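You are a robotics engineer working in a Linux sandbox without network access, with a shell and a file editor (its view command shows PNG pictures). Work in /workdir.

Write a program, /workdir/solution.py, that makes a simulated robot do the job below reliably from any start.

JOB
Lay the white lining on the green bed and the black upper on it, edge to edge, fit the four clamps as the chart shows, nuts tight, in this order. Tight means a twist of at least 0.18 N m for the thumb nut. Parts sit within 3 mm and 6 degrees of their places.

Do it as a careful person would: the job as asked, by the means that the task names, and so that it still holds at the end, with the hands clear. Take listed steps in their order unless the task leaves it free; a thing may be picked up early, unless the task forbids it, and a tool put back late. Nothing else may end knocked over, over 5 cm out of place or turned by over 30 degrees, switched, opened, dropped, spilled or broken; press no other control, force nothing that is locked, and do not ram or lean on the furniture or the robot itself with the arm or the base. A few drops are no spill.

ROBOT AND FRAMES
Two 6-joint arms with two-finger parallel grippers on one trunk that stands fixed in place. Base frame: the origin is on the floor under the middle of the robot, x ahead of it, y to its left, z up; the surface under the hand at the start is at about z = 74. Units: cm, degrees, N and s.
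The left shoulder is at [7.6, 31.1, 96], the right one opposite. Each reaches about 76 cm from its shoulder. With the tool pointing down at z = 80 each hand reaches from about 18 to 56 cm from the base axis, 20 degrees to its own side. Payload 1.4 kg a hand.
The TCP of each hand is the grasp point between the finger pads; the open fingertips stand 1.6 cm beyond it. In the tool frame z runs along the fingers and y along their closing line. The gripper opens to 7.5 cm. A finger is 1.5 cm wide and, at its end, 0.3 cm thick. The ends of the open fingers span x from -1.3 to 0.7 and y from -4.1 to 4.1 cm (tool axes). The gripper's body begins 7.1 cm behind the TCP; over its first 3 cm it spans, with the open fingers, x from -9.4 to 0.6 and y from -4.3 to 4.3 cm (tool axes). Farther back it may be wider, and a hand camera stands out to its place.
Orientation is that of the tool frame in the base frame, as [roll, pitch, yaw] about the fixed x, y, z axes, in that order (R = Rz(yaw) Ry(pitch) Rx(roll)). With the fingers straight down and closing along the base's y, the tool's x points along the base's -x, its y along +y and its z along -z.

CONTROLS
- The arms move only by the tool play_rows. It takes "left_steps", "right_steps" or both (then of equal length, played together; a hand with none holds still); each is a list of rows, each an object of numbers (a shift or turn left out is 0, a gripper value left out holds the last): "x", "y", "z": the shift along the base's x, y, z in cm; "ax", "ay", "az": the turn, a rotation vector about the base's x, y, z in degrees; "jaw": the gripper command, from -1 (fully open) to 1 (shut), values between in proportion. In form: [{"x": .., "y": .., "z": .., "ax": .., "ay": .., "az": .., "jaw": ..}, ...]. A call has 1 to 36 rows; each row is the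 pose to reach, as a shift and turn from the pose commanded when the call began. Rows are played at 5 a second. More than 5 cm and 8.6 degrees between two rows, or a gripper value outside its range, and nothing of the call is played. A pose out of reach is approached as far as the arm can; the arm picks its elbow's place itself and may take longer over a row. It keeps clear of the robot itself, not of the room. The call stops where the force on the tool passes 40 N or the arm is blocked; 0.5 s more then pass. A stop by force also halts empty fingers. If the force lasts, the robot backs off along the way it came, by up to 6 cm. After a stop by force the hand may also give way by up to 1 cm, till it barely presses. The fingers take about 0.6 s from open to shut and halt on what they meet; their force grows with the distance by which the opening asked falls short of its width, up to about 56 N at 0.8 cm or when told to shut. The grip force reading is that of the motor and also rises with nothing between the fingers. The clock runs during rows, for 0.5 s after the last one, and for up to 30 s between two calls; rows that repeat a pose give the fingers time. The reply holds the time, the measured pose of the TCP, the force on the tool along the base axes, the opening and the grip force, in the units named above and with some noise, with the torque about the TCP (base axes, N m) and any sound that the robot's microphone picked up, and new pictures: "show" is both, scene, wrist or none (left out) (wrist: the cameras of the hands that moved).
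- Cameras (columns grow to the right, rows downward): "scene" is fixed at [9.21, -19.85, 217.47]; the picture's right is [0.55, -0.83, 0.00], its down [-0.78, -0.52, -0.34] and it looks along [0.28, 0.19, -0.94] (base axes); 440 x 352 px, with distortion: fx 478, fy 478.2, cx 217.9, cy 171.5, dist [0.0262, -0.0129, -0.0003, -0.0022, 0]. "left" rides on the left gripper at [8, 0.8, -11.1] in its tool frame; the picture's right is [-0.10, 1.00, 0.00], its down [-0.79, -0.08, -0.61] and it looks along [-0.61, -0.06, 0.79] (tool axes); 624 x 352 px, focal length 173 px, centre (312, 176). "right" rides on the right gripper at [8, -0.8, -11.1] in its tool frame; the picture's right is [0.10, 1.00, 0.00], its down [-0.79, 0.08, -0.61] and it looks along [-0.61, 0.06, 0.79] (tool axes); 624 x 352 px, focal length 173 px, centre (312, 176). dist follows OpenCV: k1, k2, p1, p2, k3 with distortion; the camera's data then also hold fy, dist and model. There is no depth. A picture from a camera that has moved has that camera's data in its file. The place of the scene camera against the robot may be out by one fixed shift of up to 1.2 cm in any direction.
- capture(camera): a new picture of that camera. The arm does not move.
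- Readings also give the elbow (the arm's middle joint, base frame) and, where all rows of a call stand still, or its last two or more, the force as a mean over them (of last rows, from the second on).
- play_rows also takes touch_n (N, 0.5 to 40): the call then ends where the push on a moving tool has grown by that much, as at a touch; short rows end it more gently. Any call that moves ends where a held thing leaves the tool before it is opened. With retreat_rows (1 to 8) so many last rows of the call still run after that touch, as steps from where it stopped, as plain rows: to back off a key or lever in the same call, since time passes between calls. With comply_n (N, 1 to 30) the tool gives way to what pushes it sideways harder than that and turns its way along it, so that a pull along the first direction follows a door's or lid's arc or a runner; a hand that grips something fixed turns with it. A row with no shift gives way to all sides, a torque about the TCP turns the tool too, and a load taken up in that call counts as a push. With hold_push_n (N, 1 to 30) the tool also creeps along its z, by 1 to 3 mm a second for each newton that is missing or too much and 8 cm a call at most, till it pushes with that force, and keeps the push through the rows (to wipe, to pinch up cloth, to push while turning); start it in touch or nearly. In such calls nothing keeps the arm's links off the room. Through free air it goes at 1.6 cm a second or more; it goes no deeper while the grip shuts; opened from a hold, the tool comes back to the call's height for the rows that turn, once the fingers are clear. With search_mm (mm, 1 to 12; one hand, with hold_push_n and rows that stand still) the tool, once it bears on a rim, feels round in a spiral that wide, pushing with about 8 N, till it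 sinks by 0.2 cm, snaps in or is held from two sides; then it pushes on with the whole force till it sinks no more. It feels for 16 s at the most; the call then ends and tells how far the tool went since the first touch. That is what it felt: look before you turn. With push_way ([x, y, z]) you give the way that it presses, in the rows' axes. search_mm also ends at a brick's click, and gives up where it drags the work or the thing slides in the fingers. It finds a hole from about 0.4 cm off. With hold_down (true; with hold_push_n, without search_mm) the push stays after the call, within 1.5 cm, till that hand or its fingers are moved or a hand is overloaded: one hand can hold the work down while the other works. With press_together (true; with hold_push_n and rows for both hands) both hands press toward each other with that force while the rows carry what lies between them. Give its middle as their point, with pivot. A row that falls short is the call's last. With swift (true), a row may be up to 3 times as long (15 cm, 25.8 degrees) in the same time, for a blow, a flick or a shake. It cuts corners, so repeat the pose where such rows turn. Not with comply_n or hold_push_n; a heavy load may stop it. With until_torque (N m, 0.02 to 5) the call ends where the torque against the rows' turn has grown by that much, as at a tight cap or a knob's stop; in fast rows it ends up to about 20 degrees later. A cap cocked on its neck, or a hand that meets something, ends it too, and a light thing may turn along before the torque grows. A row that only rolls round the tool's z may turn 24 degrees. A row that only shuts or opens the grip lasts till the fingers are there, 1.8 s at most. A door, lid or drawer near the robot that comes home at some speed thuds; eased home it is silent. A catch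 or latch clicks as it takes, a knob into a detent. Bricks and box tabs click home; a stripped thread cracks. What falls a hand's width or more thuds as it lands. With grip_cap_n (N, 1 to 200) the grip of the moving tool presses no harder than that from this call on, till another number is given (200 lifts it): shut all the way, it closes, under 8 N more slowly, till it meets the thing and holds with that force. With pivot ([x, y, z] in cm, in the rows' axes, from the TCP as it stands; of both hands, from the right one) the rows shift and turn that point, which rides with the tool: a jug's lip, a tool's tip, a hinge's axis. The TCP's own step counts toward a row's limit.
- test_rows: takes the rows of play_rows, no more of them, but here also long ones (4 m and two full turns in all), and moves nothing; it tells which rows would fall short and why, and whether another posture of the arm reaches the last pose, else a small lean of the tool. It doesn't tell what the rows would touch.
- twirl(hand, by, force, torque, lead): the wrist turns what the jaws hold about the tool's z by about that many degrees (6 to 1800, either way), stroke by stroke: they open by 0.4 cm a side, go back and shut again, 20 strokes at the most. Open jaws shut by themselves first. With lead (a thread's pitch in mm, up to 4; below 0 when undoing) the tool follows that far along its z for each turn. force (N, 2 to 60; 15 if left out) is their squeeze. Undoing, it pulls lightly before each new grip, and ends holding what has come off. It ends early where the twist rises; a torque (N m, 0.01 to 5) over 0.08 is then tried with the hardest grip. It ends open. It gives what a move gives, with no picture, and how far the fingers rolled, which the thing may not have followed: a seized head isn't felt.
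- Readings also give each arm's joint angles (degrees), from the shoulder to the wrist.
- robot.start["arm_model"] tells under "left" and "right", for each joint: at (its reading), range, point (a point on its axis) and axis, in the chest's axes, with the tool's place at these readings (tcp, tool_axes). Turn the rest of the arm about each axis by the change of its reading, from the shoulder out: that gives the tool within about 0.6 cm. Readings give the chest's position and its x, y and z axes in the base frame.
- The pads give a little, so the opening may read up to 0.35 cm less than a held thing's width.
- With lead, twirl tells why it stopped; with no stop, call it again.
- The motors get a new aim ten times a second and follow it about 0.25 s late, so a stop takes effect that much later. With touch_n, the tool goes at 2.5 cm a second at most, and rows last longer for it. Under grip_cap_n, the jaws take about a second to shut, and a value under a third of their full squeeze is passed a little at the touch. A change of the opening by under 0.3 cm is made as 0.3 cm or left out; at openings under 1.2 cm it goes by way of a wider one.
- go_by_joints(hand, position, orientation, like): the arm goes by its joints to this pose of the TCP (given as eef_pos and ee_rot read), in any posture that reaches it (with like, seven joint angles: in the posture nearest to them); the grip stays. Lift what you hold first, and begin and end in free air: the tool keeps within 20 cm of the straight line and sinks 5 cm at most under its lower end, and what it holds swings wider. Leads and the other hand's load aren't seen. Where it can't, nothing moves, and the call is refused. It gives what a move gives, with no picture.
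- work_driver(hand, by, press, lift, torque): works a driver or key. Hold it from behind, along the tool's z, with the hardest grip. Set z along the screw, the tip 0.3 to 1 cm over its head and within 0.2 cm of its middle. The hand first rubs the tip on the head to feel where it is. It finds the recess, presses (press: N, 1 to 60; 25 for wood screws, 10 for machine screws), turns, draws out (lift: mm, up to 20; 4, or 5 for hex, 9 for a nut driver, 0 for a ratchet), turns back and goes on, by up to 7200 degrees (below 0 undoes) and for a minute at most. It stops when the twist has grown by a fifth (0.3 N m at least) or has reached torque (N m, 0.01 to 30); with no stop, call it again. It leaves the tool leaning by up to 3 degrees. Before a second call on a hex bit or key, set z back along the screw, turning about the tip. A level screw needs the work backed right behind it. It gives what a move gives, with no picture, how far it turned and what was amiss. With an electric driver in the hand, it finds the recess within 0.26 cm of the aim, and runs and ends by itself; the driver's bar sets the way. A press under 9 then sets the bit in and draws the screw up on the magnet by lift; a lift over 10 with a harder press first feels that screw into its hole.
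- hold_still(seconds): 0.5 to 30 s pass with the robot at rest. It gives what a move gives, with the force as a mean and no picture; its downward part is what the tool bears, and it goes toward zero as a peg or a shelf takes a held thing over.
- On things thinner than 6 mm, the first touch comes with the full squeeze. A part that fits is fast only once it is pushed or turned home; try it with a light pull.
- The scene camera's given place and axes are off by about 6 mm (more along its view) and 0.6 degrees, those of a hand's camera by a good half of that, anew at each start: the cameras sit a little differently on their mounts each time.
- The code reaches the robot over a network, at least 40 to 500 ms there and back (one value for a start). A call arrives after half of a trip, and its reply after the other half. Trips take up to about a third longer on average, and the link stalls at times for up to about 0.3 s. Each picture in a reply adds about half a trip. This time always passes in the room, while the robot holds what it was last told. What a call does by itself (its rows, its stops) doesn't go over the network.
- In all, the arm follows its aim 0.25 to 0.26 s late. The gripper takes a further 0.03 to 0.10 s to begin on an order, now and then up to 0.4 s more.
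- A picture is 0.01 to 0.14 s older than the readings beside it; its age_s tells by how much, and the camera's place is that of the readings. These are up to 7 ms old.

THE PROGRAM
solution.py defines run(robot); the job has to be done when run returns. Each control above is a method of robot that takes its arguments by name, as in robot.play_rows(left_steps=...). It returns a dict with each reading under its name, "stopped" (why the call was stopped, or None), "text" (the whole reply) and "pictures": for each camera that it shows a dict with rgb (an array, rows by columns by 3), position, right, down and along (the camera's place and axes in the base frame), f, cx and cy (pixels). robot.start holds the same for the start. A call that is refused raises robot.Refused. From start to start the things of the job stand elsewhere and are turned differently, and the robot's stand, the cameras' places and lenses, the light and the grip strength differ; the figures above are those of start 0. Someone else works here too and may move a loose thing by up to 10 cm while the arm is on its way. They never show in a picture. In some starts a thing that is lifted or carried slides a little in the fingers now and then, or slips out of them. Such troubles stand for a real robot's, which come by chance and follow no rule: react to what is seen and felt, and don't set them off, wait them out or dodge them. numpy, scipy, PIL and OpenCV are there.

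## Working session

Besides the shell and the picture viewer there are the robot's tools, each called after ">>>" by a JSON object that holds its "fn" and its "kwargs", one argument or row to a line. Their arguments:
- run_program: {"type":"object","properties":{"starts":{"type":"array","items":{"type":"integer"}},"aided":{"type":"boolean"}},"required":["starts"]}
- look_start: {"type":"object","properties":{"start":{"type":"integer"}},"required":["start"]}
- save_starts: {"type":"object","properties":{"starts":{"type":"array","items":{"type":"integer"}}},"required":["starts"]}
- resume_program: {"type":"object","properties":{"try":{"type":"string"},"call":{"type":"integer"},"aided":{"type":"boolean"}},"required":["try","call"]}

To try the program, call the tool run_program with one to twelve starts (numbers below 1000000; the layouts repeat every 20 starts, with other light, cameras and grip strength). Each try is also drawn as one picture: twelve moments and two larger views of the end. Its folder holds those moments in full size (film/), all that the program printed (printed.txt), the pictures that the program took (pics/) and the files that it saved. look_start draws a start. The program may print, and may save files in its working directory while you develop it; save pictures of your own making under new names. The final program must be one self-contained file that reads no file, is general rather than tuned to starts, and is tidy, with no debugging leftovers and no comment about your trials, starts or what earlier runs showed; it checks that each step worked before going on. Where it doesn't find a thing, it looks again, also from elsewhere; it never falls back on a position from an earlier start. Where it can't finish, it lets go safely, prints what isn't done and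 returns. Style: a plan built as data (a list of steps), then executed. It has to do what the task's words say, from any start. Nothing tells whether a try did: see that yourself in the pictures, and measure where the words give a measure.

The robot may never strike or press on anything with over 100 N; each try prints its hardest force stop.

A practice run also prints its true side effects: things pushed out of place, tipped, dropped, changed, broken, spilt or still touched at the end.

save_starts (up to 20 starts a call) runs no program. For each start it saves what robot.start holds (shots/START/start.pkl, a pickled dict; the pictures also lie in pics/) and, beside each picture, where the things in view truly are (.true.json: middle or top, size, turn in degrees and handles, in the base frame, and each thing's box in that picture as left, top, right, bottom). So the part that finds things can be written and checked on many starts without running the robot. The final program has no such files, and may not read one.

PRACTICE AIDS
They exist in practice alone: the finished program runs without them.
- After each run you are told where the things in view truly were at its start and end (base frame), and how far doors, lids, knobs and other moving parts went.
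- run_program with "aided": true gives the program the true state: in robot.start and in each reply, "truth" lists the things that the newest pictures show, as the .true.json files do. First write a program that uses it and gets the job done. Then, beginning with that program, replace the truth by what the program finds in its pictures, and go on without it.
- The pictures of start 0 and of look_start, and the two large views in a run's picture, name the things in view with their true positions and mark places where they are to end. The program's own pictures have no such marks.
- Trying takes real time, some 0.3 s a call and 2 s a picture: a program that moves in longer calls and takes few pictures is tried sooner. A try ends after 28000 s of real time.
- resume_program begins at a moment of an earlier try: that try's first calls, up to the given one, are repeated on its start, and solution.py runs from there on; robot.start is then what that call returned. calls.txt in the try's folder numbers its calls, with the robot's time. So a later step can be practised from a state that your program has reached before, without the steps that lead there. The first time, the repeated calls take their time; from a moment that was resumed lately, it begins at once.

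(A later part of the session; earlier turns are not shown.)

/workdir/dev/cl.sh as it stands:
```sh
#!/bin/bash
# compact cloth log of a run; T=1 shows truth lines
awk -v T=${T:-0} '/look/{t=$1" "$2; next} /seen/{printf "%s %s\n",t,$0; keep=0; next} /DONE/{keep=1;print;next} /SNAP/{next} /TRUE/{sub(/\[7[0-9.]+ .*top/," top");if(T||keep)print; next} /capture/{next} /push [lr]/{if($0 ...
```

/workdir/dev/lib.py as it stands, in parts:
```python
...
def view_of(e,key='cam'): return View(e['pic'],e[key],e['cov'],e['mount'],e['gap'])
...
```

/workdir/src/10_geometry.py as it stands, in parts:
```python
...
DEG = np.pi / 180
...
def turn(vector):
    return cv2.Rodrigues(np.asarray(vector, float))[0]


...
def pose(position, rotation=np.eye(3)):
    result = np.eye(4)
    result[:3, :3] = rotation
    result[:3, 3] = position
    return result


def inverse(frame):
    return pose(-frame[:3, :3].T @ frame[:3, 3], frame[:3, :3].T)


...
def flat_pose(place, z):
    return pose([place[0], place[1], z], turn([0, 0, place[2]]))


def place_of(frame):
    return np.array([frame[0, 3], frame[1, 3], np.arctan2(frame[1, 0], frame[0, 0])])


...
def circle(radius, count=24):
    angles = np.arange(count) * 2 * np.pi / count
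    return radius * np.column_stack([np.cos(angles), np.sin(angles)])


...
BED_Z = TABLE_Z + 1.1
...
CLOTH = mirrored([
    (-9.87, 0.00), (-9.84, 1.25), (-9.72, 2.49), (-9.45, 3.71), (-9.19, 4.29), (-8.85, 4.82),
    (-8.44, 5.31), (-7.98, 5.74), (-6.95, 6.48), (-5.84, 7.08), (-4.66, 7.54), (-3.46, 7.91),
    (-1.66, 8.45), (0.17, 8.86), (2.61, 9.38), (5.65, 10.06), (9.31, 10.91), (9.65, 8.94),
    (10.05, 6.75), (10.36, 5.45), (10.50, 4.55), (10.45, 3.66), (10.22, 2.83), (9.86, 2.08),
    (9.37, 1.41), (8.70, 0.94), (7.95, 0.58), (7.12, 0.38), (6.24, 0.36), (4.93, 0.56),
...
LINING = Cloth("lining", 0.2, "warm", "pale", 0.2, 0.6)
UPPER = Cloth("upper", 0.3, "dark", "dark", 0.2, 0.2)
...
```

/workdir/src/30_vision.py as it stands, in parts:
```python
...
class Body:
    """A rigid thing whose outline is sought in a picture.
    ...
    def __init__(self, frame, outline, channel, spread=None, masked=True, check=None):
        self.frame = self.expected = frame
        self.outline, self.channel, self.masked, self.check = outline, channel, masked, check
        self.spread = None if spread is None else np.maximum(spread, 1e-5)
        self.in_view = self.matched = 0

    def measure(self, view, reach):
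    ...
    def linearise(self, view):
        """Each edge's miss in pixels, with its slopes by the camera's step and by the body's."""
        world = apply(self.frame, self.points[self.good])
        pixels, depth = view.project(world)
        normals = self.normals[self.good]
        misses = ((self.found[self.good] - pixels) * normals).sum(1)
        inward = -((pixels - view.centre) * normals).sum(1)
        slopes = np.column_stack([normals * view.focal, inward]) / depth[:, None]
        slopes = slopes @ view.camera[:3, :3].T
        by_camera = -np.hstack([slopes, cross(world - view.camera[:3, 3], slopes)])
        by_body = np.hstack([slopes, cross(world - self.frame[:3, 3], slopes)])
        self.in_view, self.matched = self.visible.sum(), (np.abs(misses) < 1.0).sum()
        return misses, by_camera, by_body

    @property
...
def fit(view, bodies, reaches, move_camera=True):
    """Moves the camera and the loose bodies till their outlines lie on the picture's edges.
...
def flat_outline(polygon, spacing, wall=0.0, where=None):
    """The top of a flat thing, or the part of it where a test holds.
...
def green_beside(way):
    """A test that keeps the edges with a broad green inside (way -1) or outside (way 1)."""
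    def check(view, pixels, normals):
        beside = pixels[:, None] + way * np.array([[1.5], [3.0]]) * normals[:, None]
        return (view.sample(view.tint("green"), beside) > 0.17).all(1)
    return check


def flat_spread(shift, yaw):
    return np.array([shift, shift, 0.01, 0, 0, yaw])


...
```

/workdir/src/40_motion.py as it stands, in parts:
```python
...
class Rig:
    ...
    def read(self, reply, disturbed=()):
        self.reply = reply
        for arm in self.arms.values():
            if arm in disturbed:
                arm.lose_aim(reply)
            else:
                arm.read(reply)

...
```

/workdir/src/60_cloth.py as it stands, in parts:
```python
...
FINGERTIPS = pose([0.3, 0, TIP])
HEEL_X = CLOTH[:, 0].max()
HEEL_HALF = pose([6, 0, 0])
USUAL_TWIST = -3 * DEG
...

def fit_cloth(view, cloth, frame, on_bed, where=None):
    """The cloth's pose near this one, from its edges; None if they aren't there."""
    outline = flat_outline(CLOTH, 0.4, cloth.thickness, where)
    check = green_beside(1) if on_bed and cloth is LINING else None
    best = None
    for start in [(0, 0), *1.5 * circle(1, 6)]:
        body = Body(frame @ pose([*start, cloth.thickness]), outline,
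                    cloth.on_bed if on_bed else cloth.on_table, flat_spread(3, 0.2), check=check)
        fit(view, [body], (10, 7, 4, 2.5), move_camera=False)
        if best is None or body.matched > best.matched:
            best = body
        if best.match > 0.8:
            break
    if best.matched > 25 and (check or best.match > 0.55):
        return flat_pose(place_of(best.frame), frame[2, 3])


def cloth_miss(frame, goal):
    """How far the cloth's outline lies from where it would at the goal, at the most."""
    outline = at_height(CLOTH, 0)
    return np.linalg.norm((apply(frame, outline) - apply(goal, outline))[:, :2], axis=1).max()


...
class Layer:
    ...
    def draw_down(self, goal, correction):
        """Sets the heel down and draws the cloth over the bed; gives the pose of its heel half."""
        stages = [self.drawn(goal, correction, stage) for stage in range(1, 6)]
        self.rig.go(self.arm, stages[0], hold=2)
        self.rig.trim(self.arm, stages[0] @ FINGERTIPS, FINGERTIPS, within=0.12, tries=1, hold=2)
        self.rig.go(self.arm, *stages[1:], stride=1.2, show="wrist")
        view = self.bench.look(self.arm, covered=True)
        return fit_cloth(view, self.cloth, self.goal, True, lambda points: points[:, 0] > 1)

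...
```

View /workdir/v/m.png

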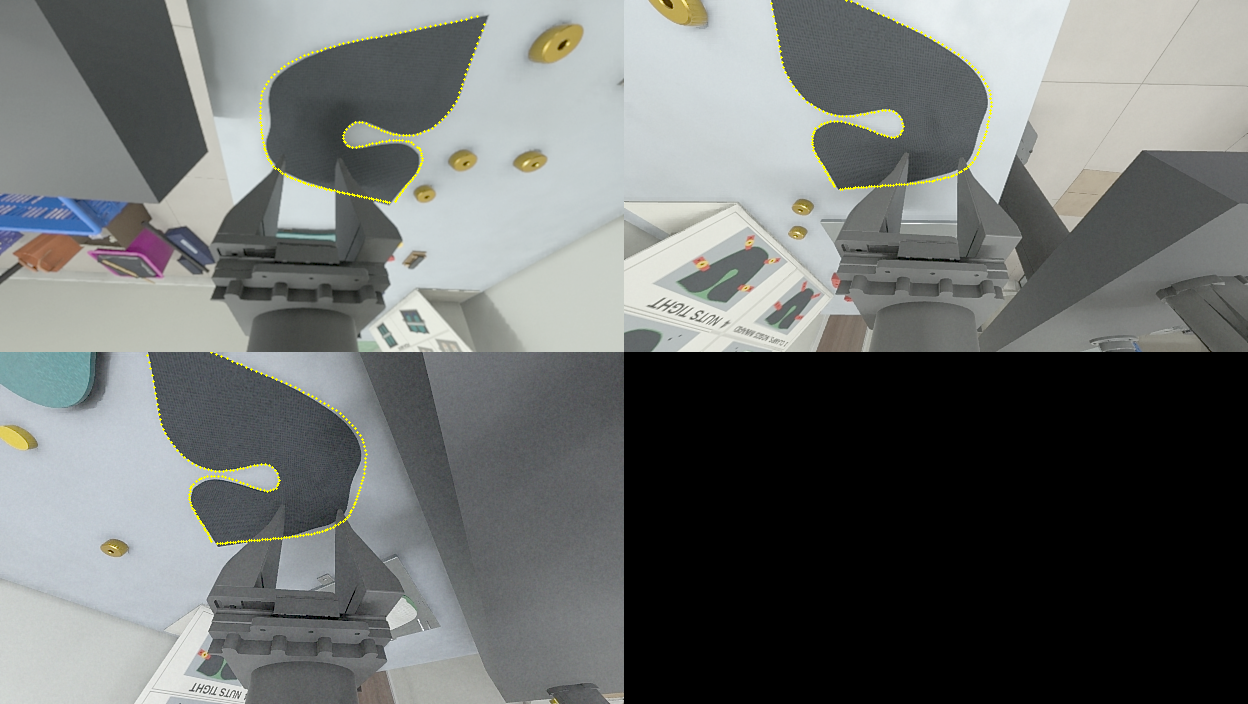

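```bash
cd /workdir; T=1 dev/cl.sh runs/046_start2 | awk '/^(75|79|111|116|119|150|160|163) /{print;getline;print}'; T=1 dev/cl.sh runs/046_start3 | awk '/^(220|223|226|258|266|271|282) /{print;getline;print;getline;print}';  grep -E "^(79|119|163) " runs/046_start2/out.txt | cut -c1-210;  grep -E "^(226|250|258) " runs/046_start3/out.txt | cut -c1-210
```

```text
75 t184 seen lining (1.21 -1.16 1.8) miss 1.99
 TRUE lining [[1.7, -0.3], [0.8, -0.9], [1.1, -1.5], [1.6, -1.1]] top 75.8 open 1.0 c [ 1.2 -1. ]
79 t190 seen lining (1.81 -1.50 1.8) miss 2.64
 TRUE lining [[2.2, -0.8], [1.3, -1.3], [1.6, -1.9], [2.0, -1.5]] top 75.9 open 1.0 c [ 1.7 -1.4]
111 t218 seen lining (0.12 0.09 -4.3) miss 1.11
 TRUE lining [[-0.1, 0.2], [0.3, -0.6], [0.2, 0.1], [0.1, 0.4]] top 75.9 open 1.0 c [ 0. -0.]
116 t226 seen lining (0.06 -0.20 -2.1) miss 0.71
 TRUE lining [[-0.1, 0.1], [0.3, -0.6], [0.2, 0.1], [0.1, 0.4]] top 75.9 open 1.0 c [ 0. -0.1]
119 t230 seen lining (0.56 -0.53 -2.2) miss 1.32
 TRUE lining [[0.3, -0.4], [0.9, -0.9], [0.7, -0.3], [0.6, 0.1]] top 75.9 open 1.0 c [ 0.5 -0.4]
150 t256 seen lining (0.37 0.10 1.1) miss 0.64
 TRUE lining [[0.1, 0.5], [-0.1, -0.2], [-0.0, -0.1], [0.1, 0.2]] top 75.8 open 1.0 c [-0.1 0.1]
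160 t267 seen lining (-0.22 -0.14 -1.2) miss 0.56
 TRUE lining [[-0.4, 0.1], [-0.1, -0.4], [-0.1, -0.0], [-0.2, 0.3]] top 75.9 open 1.0 c [-0.3 -0. ]
163 t272 seen lining (0.19 -0.41 -1.6) miss 0.84
 TRUE lining [[-0.1, -0.3], [0.4, -0.7], [0.3, -0.2], [0.2, 0.2]] top 75.9 open 1.0 c [ 0.1 -0.3]
220 t435 seen upper (-0.25 -0.18 0.0) miss 0.30
 TRUE lining [[-0.2, 0.1], [-0.2, 0.1], [-0.1, -0.2], [-0.0, 0.2]] top 75.6 open 1.0 c [-0.1 -0. ]
 TRUE upper [[-0.3, -0.5], [-0.3, -0.1], [3.0, -1.0], [1.8, 1.2]] top 80.3 open 0.99 c [ 0.3 -0.3]
223 t443 seen upper (0.23 -0.37 -0.6) miss 0.58
 TRUE lining [[-0.2, 0.1], [-0.2, 0.1], [-0.1, -0.2], [-0.0, 0.2]] top 75.6 open 1.0 c [-0.1 -0. ]
 TRUE upper [[-0.1, -0.5], [-0.3, -0.1], [-0.1, -0.7], [-0.0, -0.2]] top 76.3 open 1.0 c [-0.1 -0.4]
226 t449 seen upper (0.30 -0.41 -0.8) miss 0.70
 TRUE lining [[-0.2, 0.1], [-0.2, 0.1], [-0.1, -0.2], [-0.0, 0.2]] top 75.6 open 1.0 c [-0.1 -0. ]
 TRUE upper [[-0.1, -0.5], [-0.3, -0.1], [-0.1, -0.7], [-0.0, -0.2]] top 76.3 open 1.0 c [-0.1 -0.4]
258 t480 seen upper (-0.03 0.04 0.0) miss 0.06
 TRUE lining [[-0.4, 0.6], [-0.5, 0.6], [-0.3, 0.2], [-0.2, 0.6]] top 75.6 open 1.0 c [-0.3 0.4]
 TRUE upper [[-0.2, -0.0], [-0.6, 0.3], [-0.3, -0.3], [-0.2, 0.2]] top 76.3 open 1.0 c [-0.3 0.1]
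266 t492 seen upper (0.26 -0.32 0.2) miss 0.45
 TRUE lining [[-0.1, 0.2], [-0.3, 0.3], [-0.1, -0.3], [0.1, 0.1]] top 75.6 open 1.0 c [-0.1 0.1]
 TRUE upper [[0.1, -0.3], [-0.4, -0.0], [-0.1, -0.7], [0.1, -0.2]] top 76.3 open 1.0 c [ 0. -0.3]
271 t499 seen upper (0.33 -0.34 -0.1) miss 0.50
 TRUE lining [[-0.1, 0.2], [-0.3, 0.3], [-0.1, -0.3], [0.1, 0.1]] top 75.6 open 1.0 c [-0.1 0.1]
 TRUE upper [[0.1, -0.3], [-0.4, -0.0], [-0.1, -0.7], [0.1, -0.2]] top 76.3 open 1.0 c [ 0. -0.3]
282 t512 seen upper (-0.00 -0.18 -0.0) miss 0.18
 TRUE lining [[-0.1, 0.3], [-0.4, 0.3], [-0.2, -0.2], [-0.0, 0.2]] top 75.6 open 1.0 c [-0.1 0.1]
 TRUE upper [[-0.0, -0.2], [-0.5, 0.1], [-0.1, -0.6], [-0.0, -0.1]] top 76.3 open 1.0 c [-0.1 -0.2]
79 t190 w378 look l [ 3.16 -1.36 76.87] yaw 2.1 tilt [34.4   1.04] F [-0.4 -1.1  8.3] M [0.11 0.06 0.09] gap 7.5 0.1 | cam moved [-0.05  0.06  0.05] [-0.1 -0.2 -0. ] UNUSED
119 t230 w512 look l [ 1.9  -0.48 76.9 ] yaw -2.1 tilt [30.03 -1.37] F [ 0.  -0.2  9.1] M [0.2  0.06 0.12] gap 7.5 0.0 | cam moved [0.03 0.11 0.06] [-0.1 -0.1  0.3] UNUSED
163 t272 w642 look l [ 1.59 -0.33 76.89] yaw -1.6 tilt [25.37 -0.67] F [ 0.8 -1.9 10. ] M [0.08 0.   0.12] gap 7.5 0.0 | cam moved [-0.01 -0.01  0.07] [-0.2 -0.1  0.2] UNUSED
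226 t449 w953 look r [ 2.45 -0.38 76.91] yaw -0.7 tilt [-0.26  0.02] F [7.3 5.5 9.1] M [-0.21 -0.1  -0.02] gap 7.5 0.0 | cam moved [ 0.03 -0.2   0.13] [0.  0.1 0.1] UNUSED
250 t472 w1016 look r [ 2.14  0.07 76.92] yaw -0.5 tilt [-0.48  0.97] F [-9.6 -3.2  8.6] M [-0.33 -0.14 -0.1 ] gap 7.48 0.0 | cam moved [0.03 0.02 0.17] [-0.2  0.   0.1] UNUSED
258 t480 w1034 look r [ 2.35 -0.17 77.03] yaw -0.6 tilt [-1.41  2.46] F [-7.5 -0.6  8.1] M [-0.34 -0.04 -0.06] gap 7.46 0.0 | cam moved [-0.04 -0.02  0.18] [0.  0.1 0.1] UNUSED
```

```bash
cd /workdir
cat > dev/t_where.py <<'E'
exec(open('/workdir/dev/lib.py').read())
OWN=np.array([(9.3,-10.9),(9.3,10.9),(-8.8,4.8),(-8.8,-4.8)])
W={'all':None,'flat':lambda p:(abs(p[:,1])>5.5)|(p[:,0]>4),'outer':lambda p:(abs(p[:,1])>3.5)&(p[:,0]>-8)}
R={}
for f in sorted(glob.glob('/workdir/runs/04[0156]_*/views.pkl')):
    for e in pickle.load(open(f,'rb')):
        v=view_of(e);P=e['pallet'];Q=inverse(P)@v.tool
        if not(abs(Q[0,3]-1.5)<2.5 and abs(Q[1,3])<3) or e['n']<20: continue
        ts=[t for t in e['truth'] if 'junior' in t['name'] and abs(t['centre'][1]-e['P'][1])<15]
        if not ts: continue
        t=ts[-1];cl=UPPER if 'upper' in t['name'] else LINING
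        if t['top_z']>76.6: continue
        c=np.array(t['own_corners'])[:,:2]-e['P'][:2];m=OWN.mean(0);s=(OWN-m).T@(c-c.mean(0))
        yaw=np.arctan2(s[0,1]-s[1,0],s[0,0]+s[1,1]);tr=np.r_[c.mean(0)-turn([0,0,yaw])[:2,:2]@m,yaw]
        g=P@flat_pose(tr+[0.2,0.2,0],BED_Z+0.2*(cl is UPPER))
        for k,w in W.items():
            F=fit_cloth(v,cl,g,True,w)
            R.setdefault((cl.name,'above' if Q[2,3]>84 else 'press',k),[]).append(np.full(3,np.nan) if F is None else (place_of(inverse(P)@F)-tr)/[1,1,DEG])
for k,x in sorted(R.items()):
    x=np.array(x);print(k,len(x),'none',np.isnan(x[:,0]).sum(),'mean',np.nanmean(x,0),'sd',np.nanstd(x,0),'max',np.nanmax(abs(x),0))
E
python3 dev/t_where.py
```

```text
('lining', 'above', 'all') 21 none 0 mean [ 0.05 -0.06  0.21] sd [0.12 0.07 0.89] max [0.38 0.18 2.96]
('lining', 'above', 'flat') 21 none 0 mean [ 0.03 -0.06  0.09] sd [0.14 0.12 0.81] max [0.4  0.38 1.63]
('lining', 'above', 'outer') 21 none 12 mean [ 0.21 -0.06  0.29] sd [0.21 0.08 0.91] max [0.45 0.19 1.5 ]
('lining', 'press', 'all') 66 none 0 mean [ 0.06 -0.03 -0.01] sd [0.11 0.08 0.79] max [0.37 0.16 3.13]
('lining', 'press', 'flat') 66 none 0 mean [ 0.04  0.03 -0.54] sd [0.17 0.16 0.92] max [0.49 0.35 2.19]
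('lining', 'press', 'outer') 66 none 36 mean [ 0.28 -0.06 -0.22] sd [0.27 0.09 1.06] max [0.6  0.3  2.08]
('upper', 'above', 'all') 7 none 0 mean [ 0.14  0.03 -0.5 ] sd [0.14 0.05 0.59] max [0.33 0.09 1.16]
('upper', 'above', 'flat') 7 none 0 mean [ 0.1   0.05 -0.56] sd [0.1  0.05 0.68] max [0.21 0.1  1.31]
('upper', 'above', 'outer') 7 none 0 mean [ 0.17  0.03 -0.44] sd [0.15 0.05 0.57] max [0.33 0.1  1.09]
('upper', 'press', 'all') 12 none 0 mean [ 0.34  0.01 -1.  ] sd [0.07 0.03 0.19] max [0.42 0.08 1.27]
('upper', 'press', 'flat') 12 none 0 mean [ 0.34  0.01 -1.01] sd [0.06 0.03 0.2 ] max [0.41 0.08 1.27]
('upper', 'press', 'outer') 12 none 0 mean [ 0.34  0.01 -0.82] sd [0.07 0.03 0.24] max [0.42 0.08 1.13]
```

```bash
cd /workdir && python3 - <<'E'
p='src/60_cloth.py';s=open(p).read()
i=s.index("def fit_cloth(");j=s.index("def cloth_miss(")
s=s[:i]+'''def splayed(angle):
    """The cloth's outline with each wing turned outward about the throat, its middle kept."""
    x, y = (CLOTH - [THROAT_X, 0]).T
    return CLOTH + angle * np.column_stack([5.5 - np.abs(y), np.sign(y) * x])


def fit_cloth(view, cloth, frame, on_bed, from_x=-8.5):
    """The cloth's pose near this one, from its edges behind from_x; None if they aren't there."""
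    check = green_beside(1) if on_bed and cloth is LINING else None

    def fitted(start, splay, reaches):
        outline = flat_outline(splayed(splay * DEG), 0.4, cloth.thickness,
                               lambda points: points[:, 0] > from_x)
        body = Body(start, outline, cloth.on_bed if on_bed else cloth.on_table,
                    flat_spread(3, 0.2), check=check)
        fit(view, [body], reaches, move_camera=False)
        return body

    best = max((fitted(frame @ pose([*start, cloth.thickness]), 0.7, (10, 7, 4, 3))
                for start in [(0, 0), *1.5 * circle(1, 6)]), key=lambda body: body.closeness)
    best = max((fitted(best.frame, splay, (4, 3, 2.5)) for splay in np.arange(-1.2, 3.7, 0.4)),
               key=lambda body: body.closeness)
    if best.closeness > max(20, 0 if check else 0.35 * best.in_view):
        return flat_pose(place_of(best.frame), frame[2, 3])


'''+s[j:]
s=s.replace("HEEL_X = CLOTH[:, 0].max()\n","HEEL_X, THROAT_X = CLOTH[:, 0].max(), CLOTH[-1, 0]\n")
s=s.replace("self.goal, True, lambda points: points[:, 0] > 1)","self.goal, True, from_x=0)")
open(p,'w').write(s)
p='src/30_vision.py';s=open(p).read()
s=s.replace("        self.in_view = self.matched = 0\n","        self.in_view = self.matched = self.closeness = 0\n")
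s=s.replace("        return misses, by_camera, by_body\n","        self.closeness = (1 / (1 + misses ** 2)).sum()\n        return misses, by_camera, by_body\n")
open(p,'w').write(s)
s=open('dev/t_where.py').read()
s=s.replace(s[s.index("W={"):s.index("R={}")],"W={'-12':-12,'-8.5':-8.5,'-6':-6}\n")
s=s.replace("if not(abs(Q[0,3]-1.5)<2.5 and abs(Q[1,3])<3) or e['n']<20: continue","pin=e['gap']<1\n        if not(pin or abs(Q[0,3]-1.5)<2.5) or abs(Q[1,3])>3 or e['n']<20: continue")
s=s.replace("if t['top_z']>76.6: continue","if t['top_z']>76.6 and not pin or t['lies_open']<0.97: continue")
s=s.replace("        g=P@","        if pin: d=c[1]-c[0];yaw=np.arctan2(-d[0],d[1]);tr=np.r_[c[:2].mean(0)-turn([0,0,yaw])[:2,:2]@[9.3,0],yaw]\n        if abs(tr[2])>0.3: continue\n        g=P@")
s=s.replace("for k,w in W.items():","for k,w in ({'0':0,'2':2,'-2':-2} if pin else W).items():").replace("'above' if Q","'pinched' if pin else 'above' if Q")
open('dev/t_where.py','w').write(s)
E
time python3 dev/t_where.py
```

```text
('lining', 'above', '-12') 21 none 0 mean [ 0.05 -0.08  0.38] sd [0.13 0.07 0.6 ] max [0.41 0.29 1.76]
('lining', 'above', '-6') 21 none 0 mean [-0.01 -0.08  0.28] sd [0.05 0.06 0.39] max [0.1  0.25 1.42]
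('lining', 'above', '-8.5') 21 none 0 mean [ 0.   -0.08  0.34] sd [0.05 0.07 0.53] max [0.12 0.29 1.76]
('lining', 'pinched', '-2') 11 none 0 mean [ 0.77 -0.4   3.86] sd [0.45 0.14 2.92] max [1.65 0.57 9.46]
('lining', 'pinched', '0') 11 none 0 mean [ 0.53 -0.28  1.58] sd [0.16 0.13 0.64] max [0.8  0.56 3.18]
('lining', 'pinched', '2') 11 none 0 mean [ 0.51 -0.26  1.41] sd [0.18 0.13 0.72] max [0.8  0.54 2.98]
('lining', 'press', '-12') 66 none 0 mean [ 0.05 -0.03 -0.07] sd [0.09 0.08 0.58] max [0.32 0.15 1.23]
('lining', 'press', '-6') 66 none 0 mean [ 0.04 -0.04  0.09] sd [0.08 0.06 0.36] max [0.31 0.16 0.8 ]
('lining', 'press', '-8.5') 66 none 0 mean [ 0.05 -0.03 -0.07] sd [0.09 0.08 0.59] max [0.32 0.15 1.23]
('upper', 'above', '-12') 7 none 0 mean [0.11 0.01 0.02] sd [0.12 0.05 0.42] max [0.34 0.09 0.76]
('upper', 'above', '-6') 7 none 0 mean [ 0.03  0.05 -0.2 ] sd [0.05 0.04 0.47] max [0.09 0.11 0.93]
('upper', 'above', '-8.5') 7 none 0 mean [ 0.08  0.02 -0.04] sd [0.07 0.06 0.63] max [0.17 0.1  1.05]
('upper', 'pinched', '-2') 8 none 0 mean [-0.03  0.07 -0.33] sd [0.07 0.08 0.38] max [0.16 0.21 0.94]
('upper', 'pinched', '0') 8 none 0 mean [-0.03  0.06 -0.33] sd [0.07 0.07 0.35] max [0.17 0.19 0.93]
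('upper', 'pinched', '2') 8 none 0 mean [-0.02  0.06 -0.3 ] sd [0.07 0.07 0.36] max [0.16 0.18 0.87]
('upper', 'press', '-12') 12 none 0 mean [ 0.2  -0.03  0.22] sd [0.1  0.06 0.5 ] max [0.36 0.1  0.76]
('upper', 'press', '-6') 12 none 0 mean [ 0.19 -0.04  0.34] sd [0.1  0.05 0.39] max [0.39 0.1  0.76]
('upper', 'press', '-8.5') 12 none 0 mean [ 0.2  -0.03  0.22] sd [0.09 0.06 0.5 ] max [0.35 0.1  0.76]
real	0m37.789s
user	0m37.737s
sys	0m0.156s
```

```bash
cd /workdir; ls; wc -l src/*.py dev/*.py; cat build.py
```

```text
__pycache__
build.py
dev
pics
runs
shots
solution.py
src
start0
v
   209 src/10_geometry.py
   254 src/20_arm.py
   270 src/30_vision.py
   169 src/32_parts.py
   151 src/40_motion.py
   192 src/50_bench.py
   260 src/60_cloth.py
   114 dev/ba.py
    30 dev/clampfit.py
    69 dev/e1.py
    21 dev/e10.py
    15 dev/e11.py
    30 dev/e2.py
    44 dev/e3.py
    13 dev/e4.py
    35 dev/e5.py
    27 dev/e6.py
    12 dev/e7.py
    20 dev/e8.py
    25 dev/e9.py
    10 dev/e_common.py
    63 dev/exp_base.py
    26 dev/fingers.py
    33 dev/fingers2.py
    33 dev/fric.py
    48 dev/geo0.py
    15 dev/hand.py
    80 dev/harness.py
    28 dev/kcal.py
    31 dev/kcal2.py
    35 dev/kin0.py
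    19 dev/layouts.py
    22 dev/lib.py
    36 dev/lib0.py
    18 dev/mont.py
    43 dev/studs.py
    45 dev/survey.py
    15 dev/t_app.py
     8 dev/t_chart.py
    11 dev/t_flat.py
    25 dev/t_parts.py
    27 dev/t_plate.py
    37 dev/t_shape.py
    17 dev/t_splay.py
    14 dev/t_tint.py
    23 dev/t_where.py
    10 dev/t_z.py
    15 dev/x1.py
    13 dev/x10.py
    20 dev/x11.py
    17 dev/x2.py
    14 dev/x3.py
     7 dev/x4.py
     8 dev/x5.py
    13 dev/x6.py
    13 dev/x7.py
     7 dev/x8.py
     6 dev/x9.py
    23 dev/xc.py
  2888 total
import sys,glob
parts=sorted(glob.glob('/workdir/src/*.py'))
if len(sys.argv)>1 and sys.argv[1]!='final':
    parts=[p for p in parts if p.split('/')[-1]<sys.argv[1]]+sys.argv[2:]
open('/workdir/solution.py','w').write(''.join(open(p).read() for p in parts))
```

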